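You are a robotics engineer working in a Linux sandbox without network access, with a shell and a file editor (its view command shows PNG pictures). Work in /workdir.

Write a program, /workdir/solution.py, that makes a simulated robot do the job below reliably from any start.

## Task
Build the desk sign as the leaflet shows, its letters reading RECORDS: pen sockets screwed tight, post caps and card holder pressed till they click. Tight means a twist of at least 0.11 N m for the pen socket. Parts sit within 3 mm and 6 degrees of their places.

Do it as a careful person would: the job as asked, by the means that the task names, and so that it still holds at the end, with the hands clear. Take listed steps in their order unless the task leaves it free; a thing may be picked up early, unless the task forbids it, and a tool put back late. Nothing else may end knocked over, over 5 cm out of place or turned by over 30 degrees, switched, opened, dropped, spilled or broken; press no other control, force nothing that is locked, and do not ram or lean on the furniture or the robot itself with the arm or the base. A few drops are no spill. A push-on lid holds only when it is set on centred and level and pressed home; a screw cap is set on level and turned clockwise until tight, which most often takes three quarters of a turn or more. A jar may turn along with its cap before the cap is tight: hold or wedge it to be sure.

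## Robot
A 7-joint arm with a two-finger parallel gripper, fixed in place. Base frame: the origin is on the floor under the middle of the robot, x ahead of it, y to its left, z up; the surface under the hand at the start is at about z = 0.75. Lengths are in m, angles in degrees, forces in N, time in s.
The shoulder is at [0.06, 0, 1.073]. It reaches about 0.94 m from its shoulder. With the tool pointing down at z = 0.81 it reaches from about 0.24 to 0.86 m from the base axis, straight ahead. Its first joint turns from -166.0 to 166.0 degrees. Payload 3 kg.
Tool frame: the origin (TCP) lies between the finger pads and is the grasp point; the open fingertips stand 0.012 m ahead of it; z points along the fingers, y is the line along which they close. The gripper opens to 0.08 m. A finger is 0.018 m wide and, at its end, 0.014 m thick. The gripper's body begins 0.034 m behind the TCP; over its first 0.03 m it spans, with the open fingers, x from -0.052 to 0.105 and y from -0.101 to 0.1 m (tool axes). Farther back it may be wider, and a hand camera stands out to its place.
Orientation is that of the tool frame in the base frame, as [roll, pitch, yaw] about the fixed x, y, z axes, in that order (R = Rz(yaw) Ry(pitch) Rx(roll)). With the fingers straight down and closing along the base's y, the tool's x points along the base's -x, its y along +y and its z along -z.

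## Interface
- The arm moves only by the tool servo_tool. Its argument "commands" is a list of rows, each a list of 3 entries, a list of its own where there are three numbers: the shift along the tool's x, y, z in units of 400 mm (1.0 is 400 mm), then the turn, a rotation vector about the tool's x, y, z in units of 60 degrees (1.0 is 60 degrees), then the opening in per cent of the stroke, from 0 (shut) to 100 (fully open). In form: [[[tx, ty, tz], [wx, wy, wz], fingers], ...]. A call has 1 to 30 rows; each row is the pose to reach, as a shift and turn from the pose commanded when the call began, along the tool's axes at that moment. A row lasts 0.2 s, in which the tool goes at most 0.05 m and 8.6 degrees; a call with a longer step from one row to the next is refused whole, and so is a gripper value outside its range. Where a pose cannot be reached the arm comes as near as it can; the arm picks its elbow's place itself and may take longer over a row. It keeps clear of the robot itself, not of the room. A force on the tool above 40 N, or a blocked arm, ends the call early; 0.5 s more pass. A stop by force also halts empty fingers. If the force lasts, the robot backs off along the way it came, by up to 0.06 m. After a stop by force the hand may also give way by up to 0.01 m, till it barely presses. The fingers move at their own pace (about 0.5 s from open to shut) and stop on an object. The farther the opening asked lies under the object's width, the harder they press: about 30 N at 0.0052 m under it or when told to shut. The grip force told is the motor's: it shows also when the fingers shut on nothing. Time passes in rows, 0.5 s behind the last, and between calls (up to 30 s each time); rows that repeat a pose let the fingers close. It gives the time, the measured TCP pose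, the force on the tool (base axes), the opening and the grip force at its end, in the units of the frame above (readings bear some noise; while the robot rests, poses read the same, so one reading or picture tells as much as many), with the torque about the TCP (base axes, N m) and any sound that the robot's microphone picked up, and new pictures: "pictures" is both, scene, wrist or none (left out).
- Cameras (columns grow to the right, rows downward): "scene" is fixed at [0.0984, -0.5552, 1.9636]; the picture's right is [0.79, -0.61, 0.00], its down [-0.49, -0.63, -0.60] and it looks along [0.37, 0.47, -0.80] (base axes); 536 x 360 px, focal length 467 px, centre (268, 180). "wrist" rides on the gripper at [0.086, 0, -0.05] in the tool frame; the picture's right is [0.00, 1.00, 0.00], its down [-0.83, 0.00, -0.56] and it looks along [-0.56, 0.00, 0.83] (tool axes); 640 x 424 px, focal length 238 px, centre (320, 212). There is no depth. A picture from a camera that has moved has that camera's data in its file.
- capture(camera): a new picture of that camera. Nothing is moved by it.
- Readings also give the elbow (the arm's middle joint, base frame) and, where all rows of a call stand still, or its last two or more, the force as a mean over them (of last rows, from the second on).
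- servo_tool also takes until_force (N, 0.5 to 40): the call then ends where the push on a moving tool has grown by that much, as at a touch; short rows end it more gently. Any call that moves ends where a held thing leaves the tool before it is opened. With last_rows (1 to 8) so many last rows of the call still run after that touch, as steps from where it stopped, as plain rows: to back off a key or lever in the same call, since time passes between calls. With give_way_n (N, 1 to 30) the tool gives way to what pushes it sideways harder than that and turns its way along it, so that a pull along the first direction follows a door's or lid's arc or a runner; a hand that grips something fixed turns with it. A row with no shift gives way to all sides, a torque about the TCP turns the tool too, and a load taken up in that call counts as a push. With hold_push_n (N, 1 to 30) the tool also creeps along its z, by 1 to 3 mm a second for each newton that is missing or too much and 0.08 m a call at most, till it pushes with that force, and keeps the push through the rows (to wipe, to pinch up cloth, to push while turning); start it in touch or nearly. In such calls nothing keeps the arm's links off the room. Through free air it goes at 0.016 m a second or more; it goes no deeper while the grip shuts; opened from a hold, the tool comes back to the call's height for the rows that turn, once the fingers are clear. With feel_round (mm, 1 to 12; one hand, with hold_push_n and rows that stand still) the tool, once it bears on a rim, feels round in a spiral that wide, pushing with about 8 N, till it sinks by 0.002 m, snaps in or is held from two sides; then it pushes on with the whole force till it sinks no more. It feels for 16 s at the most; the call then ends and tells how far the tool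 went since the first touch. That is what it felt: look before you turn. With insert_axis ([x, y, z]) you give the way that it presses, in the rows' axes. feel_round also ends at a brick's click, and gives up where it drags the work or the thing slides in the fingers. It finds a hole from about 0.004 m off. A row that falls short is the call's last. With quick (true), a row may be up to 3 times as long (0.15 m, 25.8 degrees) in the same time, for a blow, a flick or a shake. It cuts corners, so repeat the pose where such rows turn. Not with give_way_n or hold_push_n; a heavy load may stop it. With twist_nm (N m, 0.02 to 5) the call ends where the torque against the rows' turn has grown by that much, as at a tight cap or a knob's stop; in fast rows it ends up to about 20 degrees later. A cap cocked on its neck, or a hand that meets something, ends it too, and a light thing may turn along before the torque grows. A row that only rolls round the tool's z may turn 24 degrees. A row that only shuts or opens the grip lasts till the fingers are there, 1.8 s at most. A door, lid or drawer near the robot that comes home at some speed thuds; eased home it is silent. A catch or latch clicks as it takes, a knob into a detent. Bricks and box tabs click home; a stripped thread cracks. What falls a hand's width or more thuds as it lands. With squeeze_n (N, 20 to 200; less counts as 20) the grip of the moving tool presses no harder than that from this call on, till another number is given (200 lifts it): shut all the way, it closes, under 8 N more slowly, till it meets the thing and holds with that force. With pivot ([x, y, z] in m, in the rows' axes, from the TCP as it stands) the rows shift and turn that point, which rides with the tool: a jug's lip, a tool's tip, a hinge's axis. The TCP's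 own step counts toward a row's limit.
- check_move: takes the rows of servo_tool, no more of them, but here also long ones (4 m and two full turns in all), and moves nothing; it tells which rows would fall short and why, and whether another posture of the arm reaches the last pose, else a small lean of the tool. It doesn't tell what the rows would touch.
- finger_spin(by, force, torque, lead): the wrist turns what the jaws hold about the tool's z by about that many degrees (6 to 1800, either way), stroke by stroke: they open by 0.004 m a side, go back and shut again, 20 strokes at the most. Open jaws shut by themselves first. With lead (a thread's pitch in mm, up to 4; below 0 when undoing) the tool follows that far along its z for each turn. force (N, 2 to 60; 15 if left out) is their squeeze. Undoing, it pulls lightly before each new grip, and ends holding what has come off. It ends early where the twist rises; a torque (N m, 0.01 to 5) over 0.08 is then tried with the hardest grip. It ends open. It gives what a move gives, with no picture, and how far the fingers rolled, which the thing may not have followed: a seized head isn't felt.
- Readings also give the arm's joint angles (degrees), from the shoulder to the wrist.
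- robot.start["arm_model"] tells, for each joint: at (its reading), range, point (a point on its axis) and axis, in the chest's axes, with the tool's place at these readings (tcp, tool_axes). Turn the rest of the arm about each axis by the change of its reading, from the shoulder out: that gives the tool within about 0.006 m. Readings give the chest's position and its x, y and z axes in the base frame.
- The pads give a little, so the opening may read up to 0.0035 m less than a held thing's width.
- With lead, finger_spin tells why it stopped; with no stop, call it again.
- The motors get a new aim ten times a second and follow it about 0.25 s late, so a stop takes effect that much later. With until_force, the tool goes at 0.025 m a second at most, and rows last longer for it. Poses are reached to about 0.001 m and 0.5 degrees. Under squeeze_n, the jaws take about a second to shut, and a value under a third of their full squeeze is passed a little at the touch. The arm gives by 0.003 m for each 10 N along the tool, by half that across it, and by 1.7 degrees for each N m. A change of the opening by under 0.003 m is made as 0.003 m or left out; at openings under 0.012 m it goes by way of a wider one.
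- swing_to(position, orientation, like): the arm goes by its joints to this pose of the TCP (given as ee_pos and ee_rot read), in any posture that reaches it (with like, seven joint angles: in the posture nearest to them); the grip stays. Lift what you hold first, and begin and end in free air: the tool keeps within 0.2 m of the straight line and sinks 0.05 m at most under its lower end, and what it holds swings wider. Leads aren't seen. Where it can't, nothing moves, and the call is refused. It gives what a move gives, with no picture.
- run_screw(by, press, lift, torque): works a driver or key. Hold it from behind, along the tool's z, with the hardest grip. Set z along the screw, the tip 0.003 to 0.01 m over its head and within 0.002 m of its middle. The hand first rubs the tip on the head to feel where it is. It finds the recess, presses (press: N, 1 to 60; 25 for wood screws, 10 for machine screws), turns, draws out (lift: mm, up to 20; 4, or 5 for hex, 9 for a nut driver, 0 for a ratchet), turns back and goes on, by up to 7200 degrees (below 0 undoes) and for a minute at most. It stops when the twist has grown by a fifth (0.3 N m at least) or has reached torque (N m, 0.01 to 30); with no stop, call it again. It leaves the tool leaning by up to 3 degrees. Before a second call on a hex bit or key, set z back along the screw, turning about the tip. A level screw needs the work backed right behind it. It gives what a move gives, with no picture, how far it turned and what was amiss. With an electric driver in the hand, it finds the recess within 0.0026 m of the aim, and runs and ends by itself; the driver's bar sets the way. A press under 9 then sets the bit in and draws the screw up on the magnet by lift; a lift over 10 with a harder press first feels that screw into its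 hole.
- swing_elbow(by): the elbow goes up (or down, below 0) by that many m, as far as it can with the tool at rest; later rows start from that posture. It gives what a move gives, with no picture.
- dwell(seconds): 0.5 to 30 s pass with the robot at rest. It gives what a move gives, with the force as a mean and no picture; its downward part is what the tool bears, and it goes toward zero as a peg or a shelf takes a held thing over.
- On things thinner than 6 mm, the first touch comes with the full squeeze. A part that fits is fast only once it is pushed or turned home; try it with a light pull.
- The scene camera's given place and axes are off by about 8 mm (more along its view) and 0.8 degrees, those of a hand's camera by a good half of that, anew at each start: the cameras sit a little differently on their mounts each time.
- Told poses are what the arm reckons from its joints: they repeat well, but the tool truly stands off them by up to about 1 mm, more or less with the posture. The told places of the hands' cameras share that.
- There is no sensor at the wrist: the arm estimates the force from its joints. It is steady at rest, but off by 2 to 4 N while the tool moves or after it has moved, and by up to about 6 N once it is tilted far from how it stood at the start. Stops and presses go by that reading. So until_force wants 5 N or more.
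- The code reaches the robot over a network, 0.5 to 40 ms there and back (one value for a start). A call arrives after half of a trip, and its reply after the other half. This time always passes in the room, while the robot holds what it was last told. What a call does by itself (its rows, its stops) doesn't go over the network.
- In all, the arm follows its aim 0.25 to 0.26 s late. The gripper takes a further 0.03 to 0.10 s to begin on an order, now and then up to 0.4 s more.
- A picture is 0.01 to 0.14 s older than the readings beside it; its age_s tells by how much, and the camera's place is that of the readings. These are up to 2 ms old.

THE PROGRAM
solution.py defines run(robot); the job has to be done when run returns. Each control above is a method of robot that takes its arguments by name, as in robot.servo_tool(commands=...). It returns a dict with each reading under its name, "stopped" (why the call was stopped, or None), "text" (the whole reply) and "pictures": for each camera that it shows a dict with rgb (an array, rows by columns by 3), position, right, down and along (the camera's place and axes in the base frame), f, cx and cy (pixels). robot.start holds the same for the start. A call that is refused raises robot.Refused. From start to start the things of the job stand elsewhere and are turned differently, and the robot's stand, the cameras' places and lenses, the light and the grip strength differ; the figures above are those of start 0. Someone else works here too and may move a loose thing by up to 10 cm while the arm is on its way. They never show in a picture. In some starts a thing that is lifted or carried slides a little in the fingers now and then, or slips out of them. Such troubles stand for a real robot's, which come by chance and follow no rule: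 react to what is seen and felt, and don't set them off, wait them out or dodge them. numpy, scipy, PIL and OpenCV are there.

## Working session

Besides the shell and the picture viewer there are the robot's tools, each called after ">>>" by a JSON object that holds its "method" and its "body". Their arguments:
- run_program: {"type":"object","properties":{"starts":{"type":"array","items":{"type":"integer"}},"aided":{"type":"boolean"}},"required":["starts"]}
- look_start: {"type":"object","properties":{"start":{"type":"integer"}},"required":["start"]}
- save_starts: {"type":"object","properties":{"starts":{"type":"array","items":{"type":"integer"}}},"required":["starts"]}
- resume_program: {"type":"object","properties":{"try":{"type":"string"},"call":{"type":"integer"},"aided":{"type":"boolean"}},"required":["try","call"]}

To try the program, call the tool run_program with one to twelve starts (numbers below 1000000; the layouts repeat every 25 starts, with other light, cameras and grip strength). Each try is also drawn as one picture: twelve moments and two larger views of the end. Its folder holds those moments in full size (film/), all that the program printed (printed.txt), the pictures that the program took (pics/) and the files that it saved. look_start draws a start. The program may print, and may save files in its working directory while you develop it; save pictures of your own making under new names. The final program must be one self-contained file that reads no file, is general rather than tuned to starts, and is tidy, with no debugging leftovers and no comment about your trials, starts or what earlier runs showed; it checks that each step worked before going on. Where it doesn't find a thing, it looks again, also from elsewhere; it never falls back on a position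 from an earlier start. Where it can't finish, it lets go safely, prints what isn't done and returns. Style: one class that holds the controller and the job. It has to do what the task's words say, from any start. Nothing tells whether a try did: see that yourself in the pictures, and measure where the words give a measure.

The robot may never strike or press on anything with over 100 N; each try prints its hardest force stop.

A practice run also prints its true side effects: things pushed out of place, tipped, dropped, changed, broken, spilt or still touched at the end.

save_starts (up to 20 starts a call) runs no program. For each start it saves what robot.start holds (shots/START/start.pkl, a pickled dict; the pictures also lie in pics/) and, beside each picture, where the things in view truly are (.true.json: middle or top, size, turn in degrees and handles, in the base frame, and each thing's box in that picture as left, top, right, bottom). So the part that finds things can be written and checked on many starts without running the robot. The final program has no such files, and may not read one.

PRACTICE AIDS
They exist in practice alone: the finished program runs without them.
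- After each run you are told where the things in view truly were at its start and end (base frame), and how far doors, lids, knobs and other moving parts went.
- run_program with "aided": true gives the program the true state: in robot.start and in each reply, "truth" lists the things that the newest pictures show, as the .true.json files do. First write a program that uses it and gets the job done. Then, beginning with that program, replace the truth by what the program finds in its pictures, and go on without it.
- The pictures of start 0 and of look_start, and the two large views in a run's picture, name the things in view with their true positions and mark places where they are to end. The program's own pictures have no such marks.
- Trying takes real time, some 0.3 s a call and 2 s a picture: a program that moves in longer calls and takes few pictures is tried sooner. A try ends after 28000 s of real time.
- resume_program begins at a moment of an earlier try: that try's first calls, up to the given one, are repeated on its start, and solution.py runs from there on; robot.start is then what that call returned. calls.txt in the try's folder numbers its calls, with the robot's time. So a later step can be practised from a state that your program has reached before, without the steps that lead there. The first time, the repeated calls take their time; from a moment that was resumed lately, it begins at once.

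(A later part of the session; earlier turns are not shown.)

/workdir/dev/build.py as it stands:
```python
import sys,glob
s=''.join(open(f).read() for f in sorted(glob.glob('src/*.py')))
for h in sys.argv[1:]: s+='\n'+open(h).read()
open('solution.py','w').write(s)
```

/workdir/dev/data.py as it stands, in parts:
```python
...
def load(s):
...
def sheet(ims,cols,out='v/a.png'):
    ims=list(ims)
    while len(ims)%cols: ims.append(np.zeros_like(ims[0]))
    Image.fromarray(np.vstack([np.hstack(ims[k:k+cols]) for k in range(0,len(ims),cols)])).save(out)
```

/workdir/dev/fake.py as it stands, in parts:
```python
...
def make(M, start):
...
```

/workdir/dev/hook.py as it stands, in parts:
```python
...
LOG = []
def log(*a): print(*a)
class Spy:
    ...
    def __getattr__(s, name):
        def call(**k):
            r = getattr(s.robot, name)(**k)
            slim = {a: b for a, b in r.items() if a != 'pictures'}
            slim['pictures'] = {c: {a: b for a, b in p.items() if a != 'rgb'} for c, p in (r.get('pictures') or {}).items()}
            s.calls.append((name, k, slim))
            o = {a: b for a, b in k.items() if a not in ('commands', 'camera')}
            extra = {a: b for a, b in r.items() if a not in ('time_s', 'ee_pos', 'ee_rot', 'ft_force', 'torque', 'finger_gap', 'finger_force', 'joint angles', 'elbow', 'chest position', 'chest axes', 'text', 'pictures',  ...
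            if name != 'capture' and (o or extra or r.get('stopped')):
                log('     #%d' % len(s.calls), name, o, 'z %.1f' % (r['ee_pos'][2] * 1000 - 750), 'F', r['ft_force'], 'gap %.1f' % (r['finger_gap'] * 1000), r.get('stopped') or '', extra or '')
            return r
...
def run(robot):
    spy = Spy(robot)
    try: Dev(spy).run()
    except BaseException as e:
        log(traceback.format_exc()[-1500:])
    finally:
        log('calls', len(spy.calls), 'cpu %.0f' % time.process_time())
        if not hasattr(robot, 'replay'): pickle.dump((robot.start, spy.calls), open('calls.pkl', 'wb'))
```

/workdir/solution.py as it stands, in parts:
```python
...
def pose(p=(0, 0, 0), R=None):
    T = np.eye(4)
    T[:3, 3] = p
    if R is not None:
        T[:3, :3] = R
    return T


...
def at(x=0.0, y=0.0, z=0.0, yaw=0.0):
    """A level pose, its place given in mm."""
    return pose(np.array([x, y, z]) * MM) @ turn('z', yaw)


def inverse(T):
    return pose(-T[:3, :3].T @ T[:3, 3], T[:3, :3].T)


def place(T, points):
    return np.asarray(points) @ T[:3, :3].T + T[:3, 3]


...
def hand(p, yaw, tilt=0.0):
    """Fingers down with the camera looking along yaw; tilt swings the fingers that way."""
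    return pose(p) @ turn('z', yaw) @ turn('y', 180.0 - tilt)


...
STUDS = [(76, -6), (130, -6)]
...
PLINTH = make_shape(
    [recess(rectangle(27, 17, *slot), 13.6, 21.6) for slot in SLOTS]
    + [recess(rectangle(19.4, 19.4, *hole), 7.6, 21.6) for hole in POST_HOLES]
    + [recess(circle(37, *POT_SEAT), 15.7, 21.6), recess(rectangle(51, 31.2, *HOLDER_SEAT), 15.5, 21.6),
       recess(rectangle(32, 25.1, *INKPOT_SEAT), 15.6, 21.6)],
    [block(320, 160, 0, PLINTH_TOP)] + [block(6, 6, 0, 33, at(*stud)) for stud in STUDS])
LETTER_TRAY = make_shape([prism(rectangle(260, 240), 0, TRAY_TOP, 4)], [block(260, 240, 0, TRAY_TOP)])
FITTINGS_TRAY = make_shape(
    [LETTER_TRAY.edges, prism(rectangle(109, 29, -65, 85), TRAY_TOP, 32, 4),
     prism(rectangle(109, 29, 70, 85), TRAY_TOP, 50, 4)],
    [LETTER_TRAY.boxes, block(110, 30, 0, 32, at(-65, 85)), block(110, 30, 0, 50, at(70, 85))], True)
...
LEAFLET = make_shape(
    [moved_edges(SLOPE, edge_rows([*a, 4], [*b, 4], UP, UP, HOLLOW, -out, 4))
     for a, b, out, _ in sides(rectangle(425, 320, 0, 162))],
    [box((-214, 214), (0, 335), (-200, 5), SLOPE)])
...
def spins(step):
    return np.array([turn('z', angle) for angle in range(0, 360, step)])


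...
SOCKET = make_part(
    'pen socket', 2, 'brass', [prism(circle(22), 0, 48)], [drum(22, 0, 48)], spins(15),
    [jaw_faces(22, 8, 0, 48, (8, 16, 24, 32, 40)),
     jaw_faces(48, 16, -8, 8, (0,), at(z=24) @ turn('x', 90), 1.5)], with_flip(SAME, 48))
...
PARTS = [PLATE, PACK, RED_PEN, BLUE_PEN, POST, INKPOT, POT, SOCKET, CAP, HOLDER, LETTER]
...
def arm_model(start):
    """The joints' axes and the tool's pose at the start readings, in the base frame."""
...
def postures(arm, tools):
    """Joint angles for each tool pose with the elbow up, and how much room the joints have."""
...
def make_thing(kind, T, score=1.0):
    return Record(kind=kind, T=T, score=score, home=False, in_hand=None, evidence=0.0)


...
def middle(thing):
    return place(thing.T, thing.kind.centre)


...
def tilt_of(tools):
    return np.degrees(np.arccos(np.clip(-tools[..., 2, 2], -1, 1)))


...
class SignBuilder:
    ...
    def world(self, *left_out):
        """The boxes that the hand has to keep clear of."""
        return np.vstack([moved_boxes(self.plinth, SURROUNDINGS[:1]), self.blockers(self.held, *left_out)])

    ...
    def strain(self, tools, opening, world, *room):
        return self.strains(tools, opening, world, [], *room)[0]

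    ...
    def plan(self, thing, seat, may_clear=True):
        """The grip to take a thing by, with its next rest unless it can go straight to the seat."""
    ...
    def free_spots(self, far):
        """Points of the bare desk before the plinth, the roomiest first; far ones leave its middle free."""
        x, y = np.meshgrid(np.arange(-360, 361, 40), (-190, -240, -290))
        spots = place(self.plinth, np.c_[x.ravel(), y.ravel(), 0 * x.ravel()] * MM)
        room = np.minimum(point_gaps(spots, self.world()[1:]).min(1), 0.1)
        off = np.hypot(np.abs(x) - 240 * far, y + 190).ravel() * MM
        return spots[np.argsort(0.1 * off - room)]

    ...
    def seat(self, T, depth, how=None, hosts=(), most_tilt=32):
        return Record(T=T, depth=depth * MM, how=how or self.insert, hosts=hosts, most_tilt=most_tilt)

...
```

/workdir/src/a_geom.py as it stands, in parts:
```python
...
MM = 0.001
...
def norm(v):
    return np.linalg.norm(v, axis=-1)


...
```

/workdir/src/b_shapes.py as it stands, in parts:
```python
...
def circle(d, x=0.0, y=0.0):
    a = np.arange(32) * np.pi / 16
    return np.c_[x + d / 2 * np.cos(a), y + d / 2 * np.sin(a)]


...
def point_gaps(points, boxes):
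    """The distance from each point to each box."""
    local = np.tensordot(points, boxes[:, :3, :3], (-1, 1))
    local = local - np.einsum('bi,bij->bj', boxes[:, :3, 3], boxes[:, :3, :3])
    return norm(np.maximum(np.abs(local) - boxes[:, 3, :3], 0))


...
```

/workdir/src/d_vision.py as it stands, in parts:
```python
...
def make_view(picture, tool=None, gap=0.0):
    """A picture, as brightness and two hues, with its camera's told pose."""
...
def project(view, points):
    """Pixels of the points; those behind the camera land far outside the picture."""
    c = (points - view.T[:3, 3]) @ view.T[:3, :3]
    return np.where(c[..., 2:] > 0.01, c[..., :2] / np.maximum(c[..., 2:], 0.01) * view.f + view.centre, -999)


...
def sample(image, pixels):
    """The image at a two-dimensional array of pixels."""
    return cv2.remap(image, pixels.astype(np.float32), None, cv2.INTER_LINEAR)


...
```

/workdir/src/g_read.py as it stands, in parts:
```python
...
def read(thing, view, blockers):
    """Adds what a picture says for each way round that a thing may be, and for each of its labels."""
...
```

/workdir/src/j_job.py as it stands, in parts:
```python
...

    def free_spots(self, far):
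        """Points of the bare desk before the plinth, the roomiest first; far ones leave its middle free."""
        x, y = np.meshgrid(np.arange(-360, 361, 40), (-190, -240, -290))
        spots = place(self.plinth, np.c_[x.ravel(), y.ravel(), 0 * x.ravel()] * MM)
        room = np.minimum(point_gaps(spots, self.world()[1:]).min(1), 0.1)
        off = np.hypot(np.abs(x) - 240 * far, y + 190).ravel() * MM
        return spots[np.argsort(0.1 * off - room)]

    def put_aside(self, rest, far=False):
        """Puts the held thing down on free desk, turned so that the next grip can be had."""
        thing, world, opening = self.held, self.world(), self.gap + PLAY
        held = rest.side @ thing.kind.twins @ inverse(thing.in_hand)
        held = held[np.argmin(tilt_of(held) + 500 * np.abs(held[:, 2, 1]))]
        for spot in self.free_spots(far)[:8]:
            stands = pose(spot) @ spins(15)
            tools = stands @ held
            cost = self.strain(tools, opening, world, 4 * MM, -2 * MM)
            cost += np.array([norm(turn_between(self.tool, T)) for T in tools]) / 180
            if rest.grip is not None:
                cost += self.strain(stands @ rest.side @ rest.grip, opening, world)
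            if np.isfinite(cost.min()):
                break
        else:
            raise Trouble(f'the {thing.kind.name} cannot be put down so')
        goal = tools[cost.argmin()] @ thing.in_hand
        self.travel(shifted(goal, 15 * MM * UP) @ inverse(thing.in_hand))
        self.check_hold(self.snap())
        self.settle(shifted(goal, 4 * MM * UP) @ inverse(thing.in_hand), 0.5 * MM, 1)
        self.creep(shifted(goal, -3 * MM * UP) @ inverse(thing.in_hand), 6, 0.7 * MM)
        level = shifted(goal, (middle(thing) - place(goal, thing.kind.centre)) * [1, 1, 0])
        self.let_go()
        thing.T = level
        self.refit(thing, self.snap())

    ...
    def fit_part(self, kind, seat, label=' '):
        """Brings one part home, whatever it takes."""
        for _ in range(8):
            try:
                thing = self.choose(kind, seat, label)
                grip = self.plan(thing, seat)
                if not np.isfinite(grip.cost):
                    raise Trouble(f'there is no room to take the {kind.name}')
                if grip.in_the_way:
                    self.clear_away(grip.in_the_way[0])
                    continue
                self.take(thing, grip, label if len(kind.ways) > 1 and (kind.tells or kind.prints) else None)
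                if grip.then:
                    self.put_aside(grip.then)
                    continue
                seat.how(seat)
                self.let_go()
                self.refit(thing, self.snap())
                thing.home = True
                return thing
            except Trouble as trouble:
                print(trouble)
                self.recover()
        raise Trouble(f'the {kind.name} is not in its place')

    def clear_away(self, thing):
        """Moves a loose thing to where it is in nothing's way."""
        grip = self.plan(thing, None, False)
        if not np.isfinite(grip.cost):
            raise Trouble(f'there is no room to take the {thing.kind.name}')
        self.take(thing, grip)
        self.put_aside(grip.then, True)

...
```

>>> {"method": "run_program", "body": {"starts": [3]}}

```text
start 3: the program ran to its end; ended at 84 s after 50 calls; force stops 0; side effects: none; picture: runs/008_start3/film.png
truly, at the start (base frame, m): sign plinth middle [0.585, -0.04, 0.766], turned -90.0 degrees; letter block middle [0.515, 0.315, 0.78], turned -90.0 degrees; letter block middle [0.58, 0.285, 0.78], turned -90.0 degrees; letter block middle [0.515, 0.195, 0.78], turned -90.0 degrees; letter block middle [0.515, 0.375, 0.78], turned -90.0 degrees; letter block middle [0.58, 0.225, 0.78], turned -90.0 degrees; letter block middle [0.743, 0.242, 0.772], turned 99.0 degrees; letter block middle [0.414, 0.253, 0.772], turned -159.0 degrees; grooved post middle [0.648, 0.38, 0.802], turned -90.0 degrees; grooved post middle [0.648, 0.325, 0.802], turned -90.0 degrees; name plate middle [0.7, 0.285, 0.788], turned -90.0 degrees; red desk pen middle [0.684, -0.463, 0.834], turned -90.0 degrees; blue desk pen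 middle [0.685, -0.403, 0.834], turned -90.0 degrees; clip pot middle [0.525, -0.46, 0.781], turned -90.0 degrees; card pack middle [0.685, -0.3, 0.794], turned -90.0 degrees; violet inkpot middle [0.499, -0.389, 0.791], turned -161.0 degrees
truly, at the end (base frame, m): sign plinth middle [0.585, -0.04, 0.766], turned -90.0 degrees; letter block middle [0.515, 0.195, 0.78], turned -90.0 degrees; letter block middle [0.58, 0.225, 0.78], turned -90.0 degrees; letter block middle [0.414, 0.253, 0.772], turned -159.0 degrees; red desk pen middle [0.684, -0.463, 0.834], turned -90.0 degrees; blue desk pen middle [0.685, -0.403, 0.834], turned -90.0 degrees; clip pot middle [0.525, -0.46, 0.781], turned -90.0 degrees; card pack middle [0.685, -0.3, 0.794], turned -90.0 degrees; violet inkpot middle [0.499, -0.389, 0.791], turned -161.0 degrees; post cap middle [0.622, 0.166, 0.771], turned -145.0 degrees; post cap middle [0.567, 0.171, 0.771], turned 121.0 degrees; pen socket middle [0.594, -0.371, 0.775], turned -174.0 degrees; pen socket middle [0.627, -0.28, 0.775], turned -91.0 degrees; card holder middle [0.499, -0.309, 0.781], turned -96.0 degrees; fittings board middle [0.6, -0.365, 0.775], turned -90.0 degrees; sign leaflet middle [0.835, -0.025, 0.883], turned -90.0 degrees
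bout the tool's z of": [320.0, -50.0]}
     #41 servo_tool {} z 199.2 F [1.9, -1.1, -1.2] gap 80.2  {"joints allow a turn about the tool's z of": [290.0, -90.0]}
     #43 servo_tool {} z 201.2 F [1.7, 0.7, 2.3] gap 80.2  {"joints allow a turn about the tool's z of": [200.0, -120.0]}
     #45 servo_tool {} z 201.0 F [-0.1, 0.3, -0.3] gap 80.2  {"joints allow a turn about the tool's z of": [160.0, -160.0]}
     #46 servo_tool {} z 200.2 F [0.3, 0.4, -0.3] gap 80.2  {"joints allow a turn about the tool's z of": [160.0, -160.0]}
SURVEY #47 plinth [ 0.5841 -0.0417  0.7508] -89.87 d pack:0.85 letter:0.83 ed pen:0.81 letter:0.79 letter:0.78 ue pen:0.78  plate:0.77 letter:0.75 post:0.68 letter:0.67 post:0.60 letter:0.91 letter:0.85 st cap:0.85 st cap:0.82 ip pot:0.78 socket:0.78 socket:0.75 inkpot:0.74 holder:0.65 missing []
  TAKE #47 pen socket   (240.1 17.1 24.5 | 90.0 0.0 179.0) tool (240.2 25.1 32.5 | -180.0 0.0 -91.0) open 28 cost 10.4 aside cpu 13
     #48 servo_tool {} z 199.6 F [1.6, 0.3, 0.6] gap 35.7  {"joints allow a turn about the tool's z of": [150.0, -210.0]}
     #49 servo_tool {} z 63.6 F [2.3, -0.4, 0.7] gap 35.7  {"joints allow a turn about the tool's z of": [180.0, -220.0]}
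   refit #50 pen socket 0.77 (240.1 17.1 24.5 | 90.0 0.0 179.0) [0.0 0.0 0.0 | 0.0 0.0 0.0] [ 0.1 -0.2]
Traceback (most recent call last):
  File "solution.py", line 1735, in run
    try: Dev(spy).run()
         ~~~~~~~~~~~~^^
  File "solution.py", line 1672, in run
    sockets = [self.fit_part(SOCKET, seat(P @ at(*stud, PLINTH_TOP), 11, self.screw, most_tilt=1)) for stud in STUDS]
               ~~~~~~~~~~~~~^^^^^^^^^^^^^^^^^^^^^^^^^^^^^^^^^^^^^^^^^^^^^^^^^^^^^^^^^^^^^^^^^^^^^^
  File "solution.py", line 1604, in fit_part
    self.take(thing, grip, label if len(kind.ways) > 1 and (kind.tells or kind.prints) else None)
    ~~~~~~~~~^^^^^^^^^^^^^^^^^^^^^^^^^^^^^^^^^^^^^^^^^^^^^^^^^^^^^^^^^^^^^^^^^^^^^^^^^^^^^^^^^^^^
  File "solution.py", line 1727, in take
    super().take(thing, grip, label)
    ~~~~~~~~~~~~^^^^^^^^^^^^^^^^^^^^
  File "solution.py", line 1444, in take
    self.refit(thing, self.snap())
    ~~~~~~~~~~^^^^^^^^^^^^^^^^^^^^
  File "solution.py", line 1719, in refit
    try: super().refit(thing, view, *a)
         ~~~~~~~~~~~~~^^^^^^^^^^^^^^^^^
  File "solution.py", line 1368, in refit
    thing.T = fits[scores[1] > 1.1 * scores[0]]
              ~~~~^^^^^^^^^^^^^^^^^^^^^^^^^^^^^
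TypeError: list indices must be integers or slices, not numpy.bool

calls 50 cpu 13
```

```bash
cd /workdir; sed -i 's/thing.T = fits\[scores\[1\] > 1.1 \* scores\[0\]\]/thing.T = fits[1] if scores[1] > 1.1 * scores[0] else fits[0]/' src/i_look.py
python - <<'E'
p='dev/hook.py'; s=open(p).read()
s=s.replace("def log(*a): print(*a)","""import builtins
def log(*a): LOG.append(' '.join(map(str, a)))
def print(*a): log('PRINT', *a)""")
s=s.replace("'text', 'pictures', 'stopped', 'truth')}","'text', 'pictures', 'stopped', 'truth') and not a.startswith('joints allow')}")
s=s.replace("""        log('calls', len(spy.calls), 'cpu %.0f' % time.process_time())
        if not hasattr(robot, 'replay'): pickle""","""        log('calls', len(spy.calls), 'cpu %.0f' % time.process_time())
        builtins.print('\\n'.join([l[:150] for l in LOG if l.startswith(('PRINT', 'Traceb', 'calls'))][-8:]))
        open('log.txt', 'w').write('\\n'.join(LOG) + '\\n')
        if not hasattr(robot, 'replay'): pickle""")
open(p,'w').write(s)
E
python dev/build.py dev/hook.py
```

```text
(no output)
```

>>> {"method": "run_program", "body": {"starts": [3]}}

```text
start 3: the program ran to its end; ended at 295 s after 213 calls; force stops 0; side effects: none; picture: runs/009_start3/film.png
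truly, at the start (base frame, m): sign plinth middle [0.585, -0.04, 0.766], turned -90.0 degrees; letter block middle [0.515, 0.315, 0.78], turned -90.0 degrees; letter block middle [0.58, 0.285, 0.78], turned -90.0 degrees; letter block middle [0.515, 0.195, 0.78], turned -90.0 degrees; letter block middle [0.515, 0.375, 0.78], turned -90.0 degrees; letter block middle [0.58, 0.225, 0.78], turned -90.0 degrees; letter block middle [0.743, 0.242, 0.772], turned 99.0 degrees; letter block middle [0.414, 0.253, 0.772], turned -159.0 degrees; grooved post middle [0.648, 0.38, 0.802], turned -90.0 degrees; grooved post middle [0.648, 0.325, 0.802], turned -90.0 degrees; name plate middle [0.7, 0.285, 0.788], turned -90.0 degrees; red desk pen middle [0.684, -0.463, 0.834], turned -90.0 degrees; blue desk pen middle [0.685, -0.403, 0.834], turned -90.0 degrees; clip pot middle [0.525, -0.46, 0.781], turned -90.0 degrees; card pack middle [0.685, -0.3, 0.794], turned -90.0 degrees; violet inkpot middle [0.499, -0.389, 0.791], turned -161.0 degrees
truly, at the end (base frame, m): sign plinth middle [0.585, -0.04, 0.766], turned -90.0 degrees; letter block middle [0.743, 0.242, 0.772], turned 99.0 degrees; letter block middle [0.414, 0.253, 0.772], turned -159.0 degrees; grooved post middle [0.648, 0.38, 0.802], turned -90.0 degrees; grooved post middle [0.648, 0.325, 0.802], turned -90.0 degrees; name plate middle [0.7, 0.285, 0.788], turned -90.0 degrees; red desk pen middle [0.684, -0.463, 0.834], turned -90.0 degrees; blue desk pen middle [0.685, -0.403, 0.834], turned -90.0 degrees; clip pot middle [0.525, -0.46, 0.781], turned -90.0 degrees; card pack middle [0.685, -0.3, 0.794], turned -90.0 degrees; violet inkpot middle [0.499, -0.389, 0.791], turned -161.0 degrees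; post cap middle [0.622, 0.166, 0.771], turned -145.0 degrees; pen socket middle [0.594, -0.371, 0.775], turned -174.0 degrees; pen socket middle [0.391, -0.084, 0.761], turned 64.0 degrees; card holder middle [0.499, -0.309, 0.781], turned -96.0 degrees; stationery drawer middle [0.364, 0.2, 0.637], slid to 0.0 (shut 0.0, open 0.27)
truly, parts that move: stationery drawer slides from 0 (shut) to 270 (open) mm: 0 at the start, 0 to 0 on the way, 0 at the end
PRINT the pen socket cannot be put down so
PRINT the pen socket cannot be put down so
PRINT the pen socket cannot be put down so
PRINT the pen socket cannot be put down so
PRINT the pen socket cannot be put down so
PRINT the pen socket cannot be put down so
Traceback (most recent call last):
  File "solution.py", line 1737, in run
    try: Dev(spy).run()
         ~~~~~~~~~~~~^^
  File "solution.py", line 
calls 213 cpu 27
```

```bash
cd /workdir; grep -v swing_elbow runs/009_start3/log.txt | head -60 | cut -c1-220; ls runs/009_start3 runs/009_start3/pics | head -80 | tr '\n' ' '
```

```text
SURVEY #47 plinth [ 0.5841 -0.0417  0.751 ] -89.85 d pack:0.86 ed pen:0.83 letter:0.80  plate:0.78 letter:0.77 letter:0.77 letter:0.76 ue pen:0.76 letter:0.66 post:0.64 post:0.63 letter:0.92 letter:0.86 st cap:0.81 st ca
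   refit #50 pen socket 0.81 (240.1 17.3 24.5 | 90.0 0.0 -179.9) [-0.6 0.3 0.0 | 0.0 0.0 0.6] [ 0.6 -0.9]
  TAKE #50 pen socket   (240.1 17.3 24.5 | 90.0 0.0 -179.9) tool (240.1 25.3 32.5 | -180.0 0.0 -89.9) open 28 cost 10.4 aside cpu 13
   refit #53 pen socket 0.76 (240.0 17.1 24.5 | 90.0 0.0 -179.8) [-0.2 -0.2 0.0 | 0.0 0.0 0.1] [ 1.1 -1.6]
     #55 servo_tool {'until_force': 9} z 33.5 F [0.7, -0.6, 2.5] gap 35.7  
   refit #56 pen socket 0.57 (239.9 17.0 24.5 | 90.0 0.0 -179.9) [0.0 -0.1 0.0 | 0.0 0.0 -0.1] [ 1.2 -2.3]
     #57 servo_tool {'squeeze_n': 200} z 33.7 F [0.6, -0.6, 2.4] gap 22.0  {'mean force': [0.58, -0.56, 2.48]}
PRINT the pen socket cannot be put down so
     #59 servo_tool {} z 48.0 F [-0.1, 0.1, 1.2] gap 28.1  {'mean force': [-0.13, 0.08, 1.07]}
  SEEK #68 pen socket 1 -> 0
   refit #71 pen socket 0.86 (245.8 17.8 24.8 | 90.0 0.0 -178.4) [-0.1 -0.4 0.0 | -0.0 0.0 -1.1] [-0. -0.]
   refit #73 pen socket 0.81 (246.1 18.0 24.8 | 90.0 0.0 -177.2) [-0.2 0.2 0.0 | -0.0 -0.0 1.2] [ 0.6 -0.7]
  TAKE #73 pen socket   (246.1 18.0 24.8 | 90.0 0.0 -177.2) tool (245.7 26.0 32.8 | -180.0 -0.0 -87.2) open 28 cost 10.5 aside cpu 15
   refit #75 pen socket 0.78 (246.4 17.7 24.8 | 90.0 0.0 -176.9) [0.2 -0.3 0.0 | -0.0 -0.0 0.3] [ 1.1 -1.3]
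     #77 servo_tool {'until_force': 9} z 34.5 F [1.1, -0.5, 0.4] gap 36.5  
   refit #78 pen socket 0.65 (246.3 17.3 24.8 | 90.0 0.0 -177.0) [0.0 -0.4 0.0 | 0.0 0.0 -0.1] [ 1.2 -2. ]
     #80 servo_tool {'squeeze_n': 200} z 33.7 F [1.7, -0.8, -0.1] gap 22.4  {'mean force': [1.7, -0.76, -0.06]}
PRINT the pen socket cannot be put down so
     #82 servo_tool {} z 47.2 F [1.6, -0.1, -1.7] gap 28.5  {'mean force': [1.64, -0.1, -1.75]}
  SEEK #90 pen socket 1 -> 0
   refit #93 pen socket 0.75 (247.8 17.4 24.5 | 90.0 0.0 -175.8) [-0.2 -0.9 0.0 | -0.0 -0.0 0.1] [ 0. -0.]
   refit #95 pen socket 0.75 (248.3 18.3 24.5 | 90.0 0.0 -175.2) [0.1 0.9 0.0 | -0.0 0.0 0.6] [ 0.6 -0.7]
  TAKE #95 pen socket   (248.3 18.3 24.5 | 90.0 0.0 -175.2) tool (247.6 26.3 32.5 | -180.0 -0.0 -85.2) open 28 cost 10.7 aside cpu 17
   refit #97 pen socket 0.75 (248.5 18.4 24.5 | 90.0 0.0 -174.8) [0.1 0.1 0.0 | -0.0 -0.0 0.4] [ 1.1 -1.4]
     #99 servo_tool {'until_force': 9} z 33.8 F [1.4, 0.5, -0.2] gap 36.1  
   refit #100 pen socket 0.59 (248.7 18.6 24.5 | 90.0 0.0 -174.7) [0.2 0.2 0.0 | 0.0 0.0 0.1] [ 1.3 -2.1]
     #101 servo_tool {'squeeze_n': 200} z 33.9 F [1.6, 0.4, -0.1] gap 22.4  {'mean force': [1.45, 0.38, -0.17]}
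PRINT the pen socket cannot be put down so
     #103 servo_tool {} z 47.2 F [0.6, -0.1, -0.3] gap 28.5  {'mean force': [0.5, -0.07, -0.33]}
  SEEK #112 pen socket 1 -> 0
   refit #115 pen socket 0.85 (249.4 18.6 24.7 | 90.0 0.0 -174.6) [-0.0 -0.5 0.0 | -0.0 0.0 -1.7] [ 0. -0.]
   refit #118 pen socket 0.80 (250.2 18.6 24.7 | 90.0 0.0 -173.3) [0.3 0.0 0.0 | -0.0 -0.0 1.3] [ 0.6 -0.7]
  TAKE #118 pen socket   (250.2 18.6 24.7 | 90.0 0.0 -173.3) tool (249.3 26.6 32.7 | -180.0 -0.0 -83.3) open 28 cost 10.9 aside cpu 19
   refit #120 pen socket 0.75 (250.3 19.0 24.7 | 90.0 0.0 -172.7) [-0.1 0.3 0.0 | -0.0 -0.0 0.5] [ 1.1 -1.3]
     #122 servo_tool {'until_force': 9} z 33.9 F [2.0, 0.4, -0.1] gap 35.3  
   refit #123 pen socket 0.63 (250.5 18.6 24.7 | 90.0 0.0 -172.7) [0.2 -0.4 0.0 | 0.0 0.0 0.0] [ 1.2 -2.1]
     #124 servo_tool {'squeeze_n': 200} z 34.0 F [1.5, 0.0, -0.1] gap 22.4  {'mean force': [1.69, 0.24, -0.12]}
PRINT the pen socket cannot be put down so
     #126 servo_tool {} z 48.0 F [1.1, -0.1, 0.7] gap 28.5  {'mean force': [1.18, -0.09, 0.57]}
  SEEK #134 pen socket 1 -> 0
   refit #137 pen socket 0.74 (243.4 67.1 24.7 | -90.0 0.0 -172.4) [0.2 0.1 0.0 | -0.0 0.0 -1.1] [-0. -0.]
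   refit #140 pen socket 0.82 (243.0 66.6 24.7 | -90.0 0.0 -170.9) [0.2 -0.4 0.0 | 0.0 0.0 1.5] [-0.7  0.6]
  TAKE #140 pen socket   (250.6 19.2 24.7 | 90.0 0.0 -170.9) tool (244.6 56.6 32.4 | -180.0 15.0 -80.9) open 28 cost 10.9 aside cpu 21
   refit #142 pen socket 0.71 (250.6 19.1 24.7 | 90.0 0.0 -170.8) [-0.0 -0.1 0.0 | 0.0 0.0 0.1] [ 0.9 -1.4]
     #144 servo_tool {'until_force': 9} z 33.2 F [3.3, -0.5, 0.1] gap 31.9  
   refit #145 pen socket 0.61 (250.6 18.5 24.7 | 90.0 0.0 -170.8) [0.0 -0.6 0.0 | 0.0 0.0 -0.0] [ 0.9 -2.2]
     #147 servo_tool {'squeeze_n': 200} z 33.2 F [2.2, -0.5, -0.5] gap 22.0  {'mean force': [2.2, -0.49, -0.47]}
PRINT the pen socket cannot be put down so
     #149 servo_tool {} z 47.0 F [1.6, 0.7, -1.8] gap 27.7  {'mean force': [1.6, 0.74, -1.9]}
  SEEK #158 pen socket 1 -> 0
   refit #161 pen socket 0.77 (251.0 19.9 24.8 | 90.0 0.0 -171.2) [0.2 0.3 0.0 | -0.0 0.0 -0.6] [ 0.1 -0. ]
   refit #164 pen socket 0.83 (251.6 19.4 24.8 | 90.0 0.0 -170.3) [0.3 -0.6 0.0 | 0.0 0.0 0.9] [ 0.7 -0.8]
  TAKE #164 pen socket   (251.6 19.4 24.8 | 90.0 0.0 -170.3) tool (245.3 56.8 32.5 | -180.0 15.0 -80.3) open 28 cost 10.9 aside cpu 23
   refit #166 pen socket 0.72 (251.7 18.9 24.8 | 90.0 0.0 -170.4) [0.1 -0.4 0.0 | 0.0 0.0 -0.1] [ 0.9 -1.4]
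     #168 servo_tool {'until_force': 9} z 32.6 F [2.3, 0.9, 1.6] gap 31.9  
   refit #169 pen socket 0.64 (251.2 17.8 24.8 | 90.0 0.0 -170.8) [-0.4 -1.1 0.0 | -0.0 0.0 -0.4] [ 0.6 -2.2]
     #171 servo_tool {'squeeze_n': 200} z 34.0 F [2.7, 1.6, 0.6] gap 21.7  {'mean force': [2.67, 1.65, 0.56]}
PRINT the pen socket cannot be put down so
     #173 servo_tool {} z 47.8 F [2.2, 1.7, 0.8] gap 27.7  {'mean force': [2.19, 1.75, 0.63]}
  SEEK #181 pen socket 1 -> 0
runs/009_start3: calls.txt film film.png log.txt pics printed.txt solution.py  runs/009_start3/pics: 000_scene.json 000_scene.png 000_wrist.json 000_wrist.png 004_wrist.json 004_wrist.png 006_wrist.json 006_wrist.png 010_wrist.json 010_wrist.png 012_wrist.json 012_wrist.png 016_wrist.json 016_wrist.png 018_wrist.json 018_wrist.png 021_wrist.json 021_wrist.png 023_wrist.json 023_wrist.png 025_wrist.json 025_wrist.png 028_wrist.json 028_wrist.png 031_wrist.json 031_wrist.png 035_wrist.json 035_wrist.png 037_wrist.json 037_wrist.png 040_wrist.json 040_wrist.png 043_wrist.json 043_wrist.png 049_wrist.json 049_wrist.png 051_wrist.json 051_wrist.png 054_wrist.json 054_wrist.png 057_wrist.json 057_wrist.png 061_wrist.json 061_wrist.png 064_wrist.json 064_wrist.png 068_wrist.json 068_wrist.png 075_wrist.json 075_wrist.png 079_wrist.json 079_wrist.png 082_wrist.json 082_wrist.png 086_wrist.json 086_wrist.png 089_wrist.json 089_wrist.png 091_wrist.json 091_wrist.png 094_wrist.json 094_wrist.png 102_wrist.json 102_wrist.png 105_wrist.json 105_wrist.png 108_wrist.json 108_wrist.png 112_wrist.json 112_wrist.png 
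```

```bash
cd /workdir; sed -i "s/if not hasattr(robot, 'replay'): pickle/if type(robot).__name__ != 'Replay': pickle/" dev/hook.py; head -12 runs/009_start3/calls.txt | cut -c1-150; sed -n 44,62p runs/009_start3/calls.txt | cut -c1-150
cat > dev/t13.py <<'E'
import sys,time,pickle
exec(open('solution.py').read())
import types; M=types.SimpleNamespace(**globals()); exec(open('dev/fake.py').read())
KIND={k.name:k for k in PARTS}
s=3
B=SignBuilder(make(M,s)); c=pickle.load(open(f'v/things{s}.pkl','rb')); P=B.plinth=c['P']
B.fixtures=[make_thing(k,T) for k,T in zip((PLINTH,LETTER_TRAY,FITTINGS_TRAY,LEAFLET),c['fx'])]; B.things=[make_thing(KIND[n],T,sc) for n,T,sc in c['things']]
t=[t for t in B.things if t.kind is SOCKET and place(inverse(P),middle(t))[0]<.3][0]
g=B.plan(t,B.seat(P@at(*STUDS[0],22),11,most_tilt=1))
builtins.print(g.cost,g.then.side.round(3),(g.then.side@g.then.grip).round(3))
held=g.then.side@SOCKET.twins@g.T; held=held[np.argmin(tilt_of(held) + 500 * np.abs(held[:, 2, 1]))]
B.held=t; spot=B.free_spots(False)[0]; builtins.print(place(inverse(P),spot),held.round(3))
stands=pose(spot)@spins(15)
builtins.print(B.strain(stands@held,.028,B.world(),.004,-.002).round(1),B.strain(stands@g.then.side@g.then.grip,.028,B.world()).round(1))
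E
python dev/build.py dev/hook.py;  python dev/t13.py
```

```text
1 4.0 s servo_tool
2 5.2 s servo_tool
3 5.2 s capture
4 7.3 s servo_tool
5 7.3 s capture
6 10.3 s servo_tool
7 11.2 s servo_tool
8 11.2 s capture
9 14.4 s servo_tool
10 14.4 s capture
11 17.4 s servo_tool
12 18.3 s servo_tool
44 66.3 s capture
45 68.1 s servo_tool
46 69.0 s servo_tool
47 69.0 s capture
48 81.6 s servo_tool
49 83.0 s servo_tool
50 83.0 s capture
51 84.6 s servo_tool
52 85.8 s servo_tool
53 85.8 s capture
54 86.8 s servo_tool
55 88.5 s servo_tool
56 88.5 s capture
57 89.7 s servo_tool
58 91.0 s servo_tool
59 92.3 s servo_tool
60 93.7 s servo_tool
61 95.4 s servo_tool
62 95.4 s capture
10.394359228786193 [[ 1.     0.     0.     0.   ]
 [ 0.     0.    -1.     0.024]
 [ 0.     1.     0.     0.011]
 [ 0.     0.     0.     1.   ]] [[-0.    -1.    -0.     0.   ]
 [-0.866  0.     0.5   -0.014]
 [-0.5    0.    -0.866  0.021]
 [ 0.     0.     0.     1.   ]]
[ 0.   -0.19  0.  ] [[ 0.     1.    -0.     0.   ]
 [ 1.     0.    -0.     0.016]
 [-0.    -0.    -1.     0.019]
 [ 0.     0.     0.     1.   ]]
[inf inf inf inf inf inf inf inf inf inf inf inf inf inf inf inf inf inf
 inf inf inf inf inf inf] [0.6 0.4 0.4 inf inf inf inf inf inf inf inf inf inf inf inf inf inf inf
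 inf inf inf inf inf inf]
```

```bash
cd /workdir; cat > dev/t14.py <<'E'
import sys,time,pickle
exec(open('solution.py').read()); del print
st=pickle.load(open('shots/3/start.pkl','rb')); arm=arm_model(st); print(arm.limits)
for z in (.77,.87,.97):
  for r in (.3,.35,.4,.45,.5,.55):
    q,room=postures(arm,[hand((r,0,z),0)]); print(z,r,q.round(),room.round())
E
python dev/t14.py; cat runs/009_start3/pics/049_wrist.json | head -c 600
```

```text
[[-164.  -99. -164.    6. -164.  -33. -209.]
 [ 164.   99.  164.  174.  164.  179.  119.]]
0.77 0.3 [[ -0.  10.   0. 180.   0. -10.  -0.]] [-16.]
0.77 0.35 [[ -0.  12.  -0. 172.  -0.  -4.  -0.]] [-10.]
0.77 0.4 [[ -0.  14.   0. 164.  -0.   2.  -0.]] [-4.]
0.77 0.45 [[ -0.  18.   0. 155.  -0.   7.  -0.]] [1.]
0.77 0.5 [[ -0.  22.   0. 147.  -0.  12.  -0.]] [6.]
0.77 0.55 [[ -0.  26.   0. 137.  -0.  17.  -0.]] [11.]
0.87 0.3 [[ -0. -30.   0. 185.   0.  26.  -0.]] [-11.]
0.87 0.35 [[ -0. -19.   0. 176.   0.  23.  -0.]] [-2.]
0.87 0.4 [[ -0. -10.   0. 167.   0.  23.  -0.]] [7.]
0.87 0.45 [[ -0.  -3.   0. 158.  -0.  24.  -0.]] [16.]
0.87 0.5 [[ -0.   4.   0. 149.  -0.  27.  -0.]] [21.]
0.87 0.55 [[ -0.  11.   0. 140.  -0.  30.  -0.]] [24.]
0.97 0.3 [[ -0. -56.   0. 179.   0.  57.  -0.]] [-5.]
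0.97 0.35 [[ -0. -40.   0. 171.   0.  49.  -0.]] [3.]
0.97 0.4 [[ -0. -28.   0. 163.   0.  45.  -0.]] [11.]
0.97 0.45 [[ -0. -19.   0. 155.   0.  44.  -0.]] [19.]
0.97 0.5 [[ -0. -10.   0. 146.  -0.  44.  -0.]] [28.]
0.97 0.55 [[ -0.  -2.   0. 137.  -0.  45.  -0.]] [37.]
{"position": [0.7734, -0.4222, 1.0212], "right": [-0.4995, -0.8663, -0.0003], "down": [-0.8198, 0.4725, 0.3237], "along": [-0.2803, 0.162, -0.9462], "f": 237.7, "cx": 320.0, "cy": 212.0, "age_s": 0.039}
```

```bash
cd /workdir; cat > dev/t15.py <<'E'
exec(open('dev/data.py').read())
ims=[]
for s in (0,3,23,14):
    st=pickle.load(open(f'shots/{s}/start.pkl','rb')); v=make_view(st['pictures']['scene']); P=pickle.load(open(f'v/things{s}.pkl','rb'))['P']
    x,y=np.meshgrid(np.arange(-800,800,2.5),np.arange(500,-500,-2.5)); X=place(P,np.dstack([x,y,0*x])*MM)
    im=(255*(sample(v.rgb,project(v,X))/255)**.7).astype(np.uint8)
    for g in range(-800,800,100): im[:,int((g+800)/2.5)]=im[:,int((g+800)/2.5)]//2+(100 if g else 127)
    for g in range(-400,501,100): im[int((500-g)/2.5)]=im[int((500-g)/2.5)]//2+(100 if g else 127)
    b=place(inverse(P),np.array([0,0,.75]))/MM; cv2.circle(im,(int((b[0]+800)/2.5),int((500-b[1])/2.5)),int(520/2.5),(255,0,0)); print(s,b.round())
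    ims.append(im)
sheet(ims,2)
E
python dev/t15.py
```

```text
0 [  61. -633.    0.]
3 [ -43. -584.    0.]
23 [ -89. -585.   -0.]
14 [   9. -637.   -1.]
```

View /workdir/v/a.png

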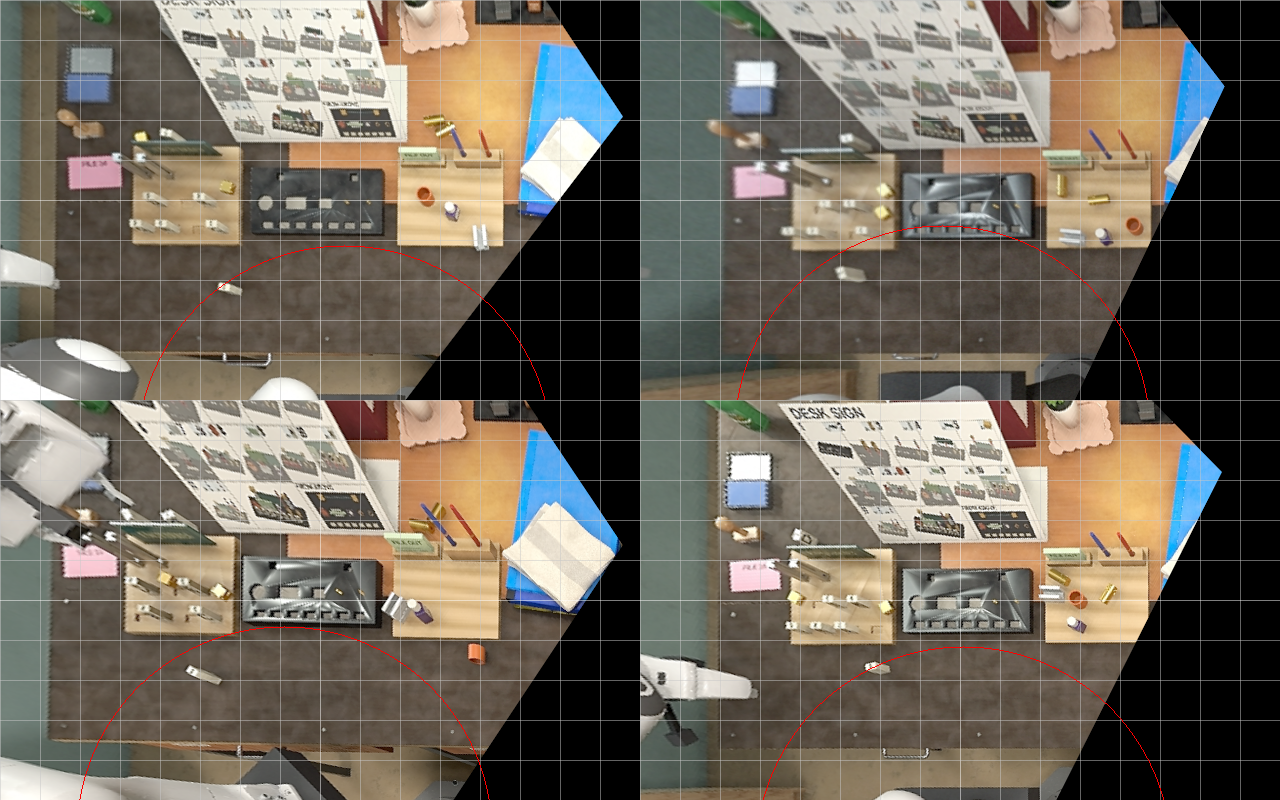

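```bash
cd /workdir; python - <<'E'
p='src/j_job.py'; s=open(p).read()
a=s.index("    def free_spots(self, far):"); b=s.index("    def put_aside(")
s=s[:a]+'''    def free_spots(self):
        """Points of the bare desk before the trays: first those with room that are in easy reach."""
        spots = place(self.plinth, np.array([(x, y, 0) for x in range(-480, 481, 40) for y in (-180, -220, -260)]) * MM)
        room = np.minimum(point_gaps(spots, self.world()[1:]).min(1), 0.09)
        cramped = np.maximum(0.56 - norm(spots[:, :2]), 0)
        return spots[np.argsort(cramped - room + 0.02 * norm(spots - self.tool[:3, 3]))]

'''+s[b:]
s=s.replace("def put_aside(self, rest, far=False):","def put_aside(self, rest):").replace("self.free_spots(far)[:8]","self.free_spots()[:24:2]").replace("self.put_aside(grip.then, True)","self.put_aside(grip.then)")
open(p,'w').write(s)
E
python dev/build.py dev/hook.py
```

```text
(no output)
```

>>> {"method": "run_program", "body": {"starts": [3]}}

```text
start 3: the program ran to its end; ended at 367 s after 165 calls; force stops 0; side effects: none; picture: runs/010_start3/film.png
truly, at the start (base frame, m): sign plinth middle [0.585, -0.04, 0.766], turned -90.0 degrees; letter block middle [0.515, 0.315, 0.78], turned -90.0 degrees; letter block middle [0.58, 0.285, 0.78], turned -90.0 degrees; letter block middle [0.515, 0.195, 0.78], turned -90.0 degrees; letter block middle [0.515, 0.375, 0.78], turned -90.0 degrees; letter block middle [0.58, 0.225, 0.78], turned -90.0 degrees; letter block middle [0.743, 0.242, 0.772], turned 99.0 degrees; letter block middle [0.414, 0.253, 0.772], turned -159.0 degrees; grooved post middle [0.648, 0.38, 0.802], turned -90.0 degrees; grooved post middle [0.648, 0.325, 0.802],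 turned -90.0 degrees; name plate middle [0.7, 0.285, 0.788], turned -90.0 degrees; red desk pen middle [0.684, -0.463, 0.834], turned -90.0 degrees; blue desk pen middle [0.685, -0.403, 0.834], turned -90.0 degrees; clip pot middle [0.525, -0.46, 0.781], turned -90.0 degrees; card pack middle [0.685, -0.3, 0.794], turned -90.0 degrees; violet inkpot middle [0.499, -0.389, 0.791], turned -161.0 degrees
truly, at the end (base frame, m): sign plinth middle [0.583, -0.039, 0.766], turned -91.0 degrees; letter block middle [0.414, 0.253, 0.772], turned -159.0 degrees; clip pot middle [0.525, -0.46, 0.781], turned -90.0 degrees; card pack middle [0.685, -0.3, 0.794], turned -90.0 degrees; violet inkpot middle [0.499, -0.389, 0.791], turned -161.0 degrees; pen socket middle [0.576, -0.115, 0.798], turned -138.0 degrees; pen socket middle [0.627, -0.28, 0.775], turned -91.0 degrees; card holder middle [0.499, -0.309, 0.781], turned -96.0 degrees; dusting cloth middle [0.633, -0.668, 0.833], its own corners [[0.761, -0.652, 0.825], [0.75, -0.637, 0.83], [0.752, -0.634, 0.836], [0.751, -0.66, 0.841]], 27% lying open; black-spined folder middle [0.716, -0.679, 0.804], turned -98.0 degrees; black-spined folder cover middle [0.711, -0.692, 0.813], turned to -0.0 degrees (shut 0.0, open 182.0); sky-blue folder middle [0.739, -0.679, 0.818], turned -98.0 degrees; sky-blue folder cover middle [0.732, -0.691, 0.821], turned to -0.0 degrees (shut 0.0, open 182.0); teal folder middle [0.735, -0.68, 0.79], turned -98.0 degrees; steel-clipped folder middle [0.733, -0.679, 0.779], turned -97.0 degrees; yellow folder middle [0.729, -0.67, 0.766], turned -96.0 degrees
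truly, parts that move: black-spined folder cover turns from 0 (shut) to 182 (open) degrees: -0 at the start, -0 to -0 on the way, -0 at the end; sky-blue folder cover turns from 0 (shut) to 182 (open) degrees: -0 at the start, -0 to -0 on the way, -0 at the end
PRINT there is no room to take the pen socket
PRINT there is no room to take the pen socket
PRINT there is no room to take the pen socket
PRINT there is no room to take the pen socket
PRINT there is no room to take the pen socket
PRINT there is no room to take the pen socket
Traceback (most recent call last):
  File "solution.py", line 1736, in run
    try: Dev(spy).run()
         ~~~~~~~~~~~~^^
  File "solution.py", line 
calls 165 cpu 23
```

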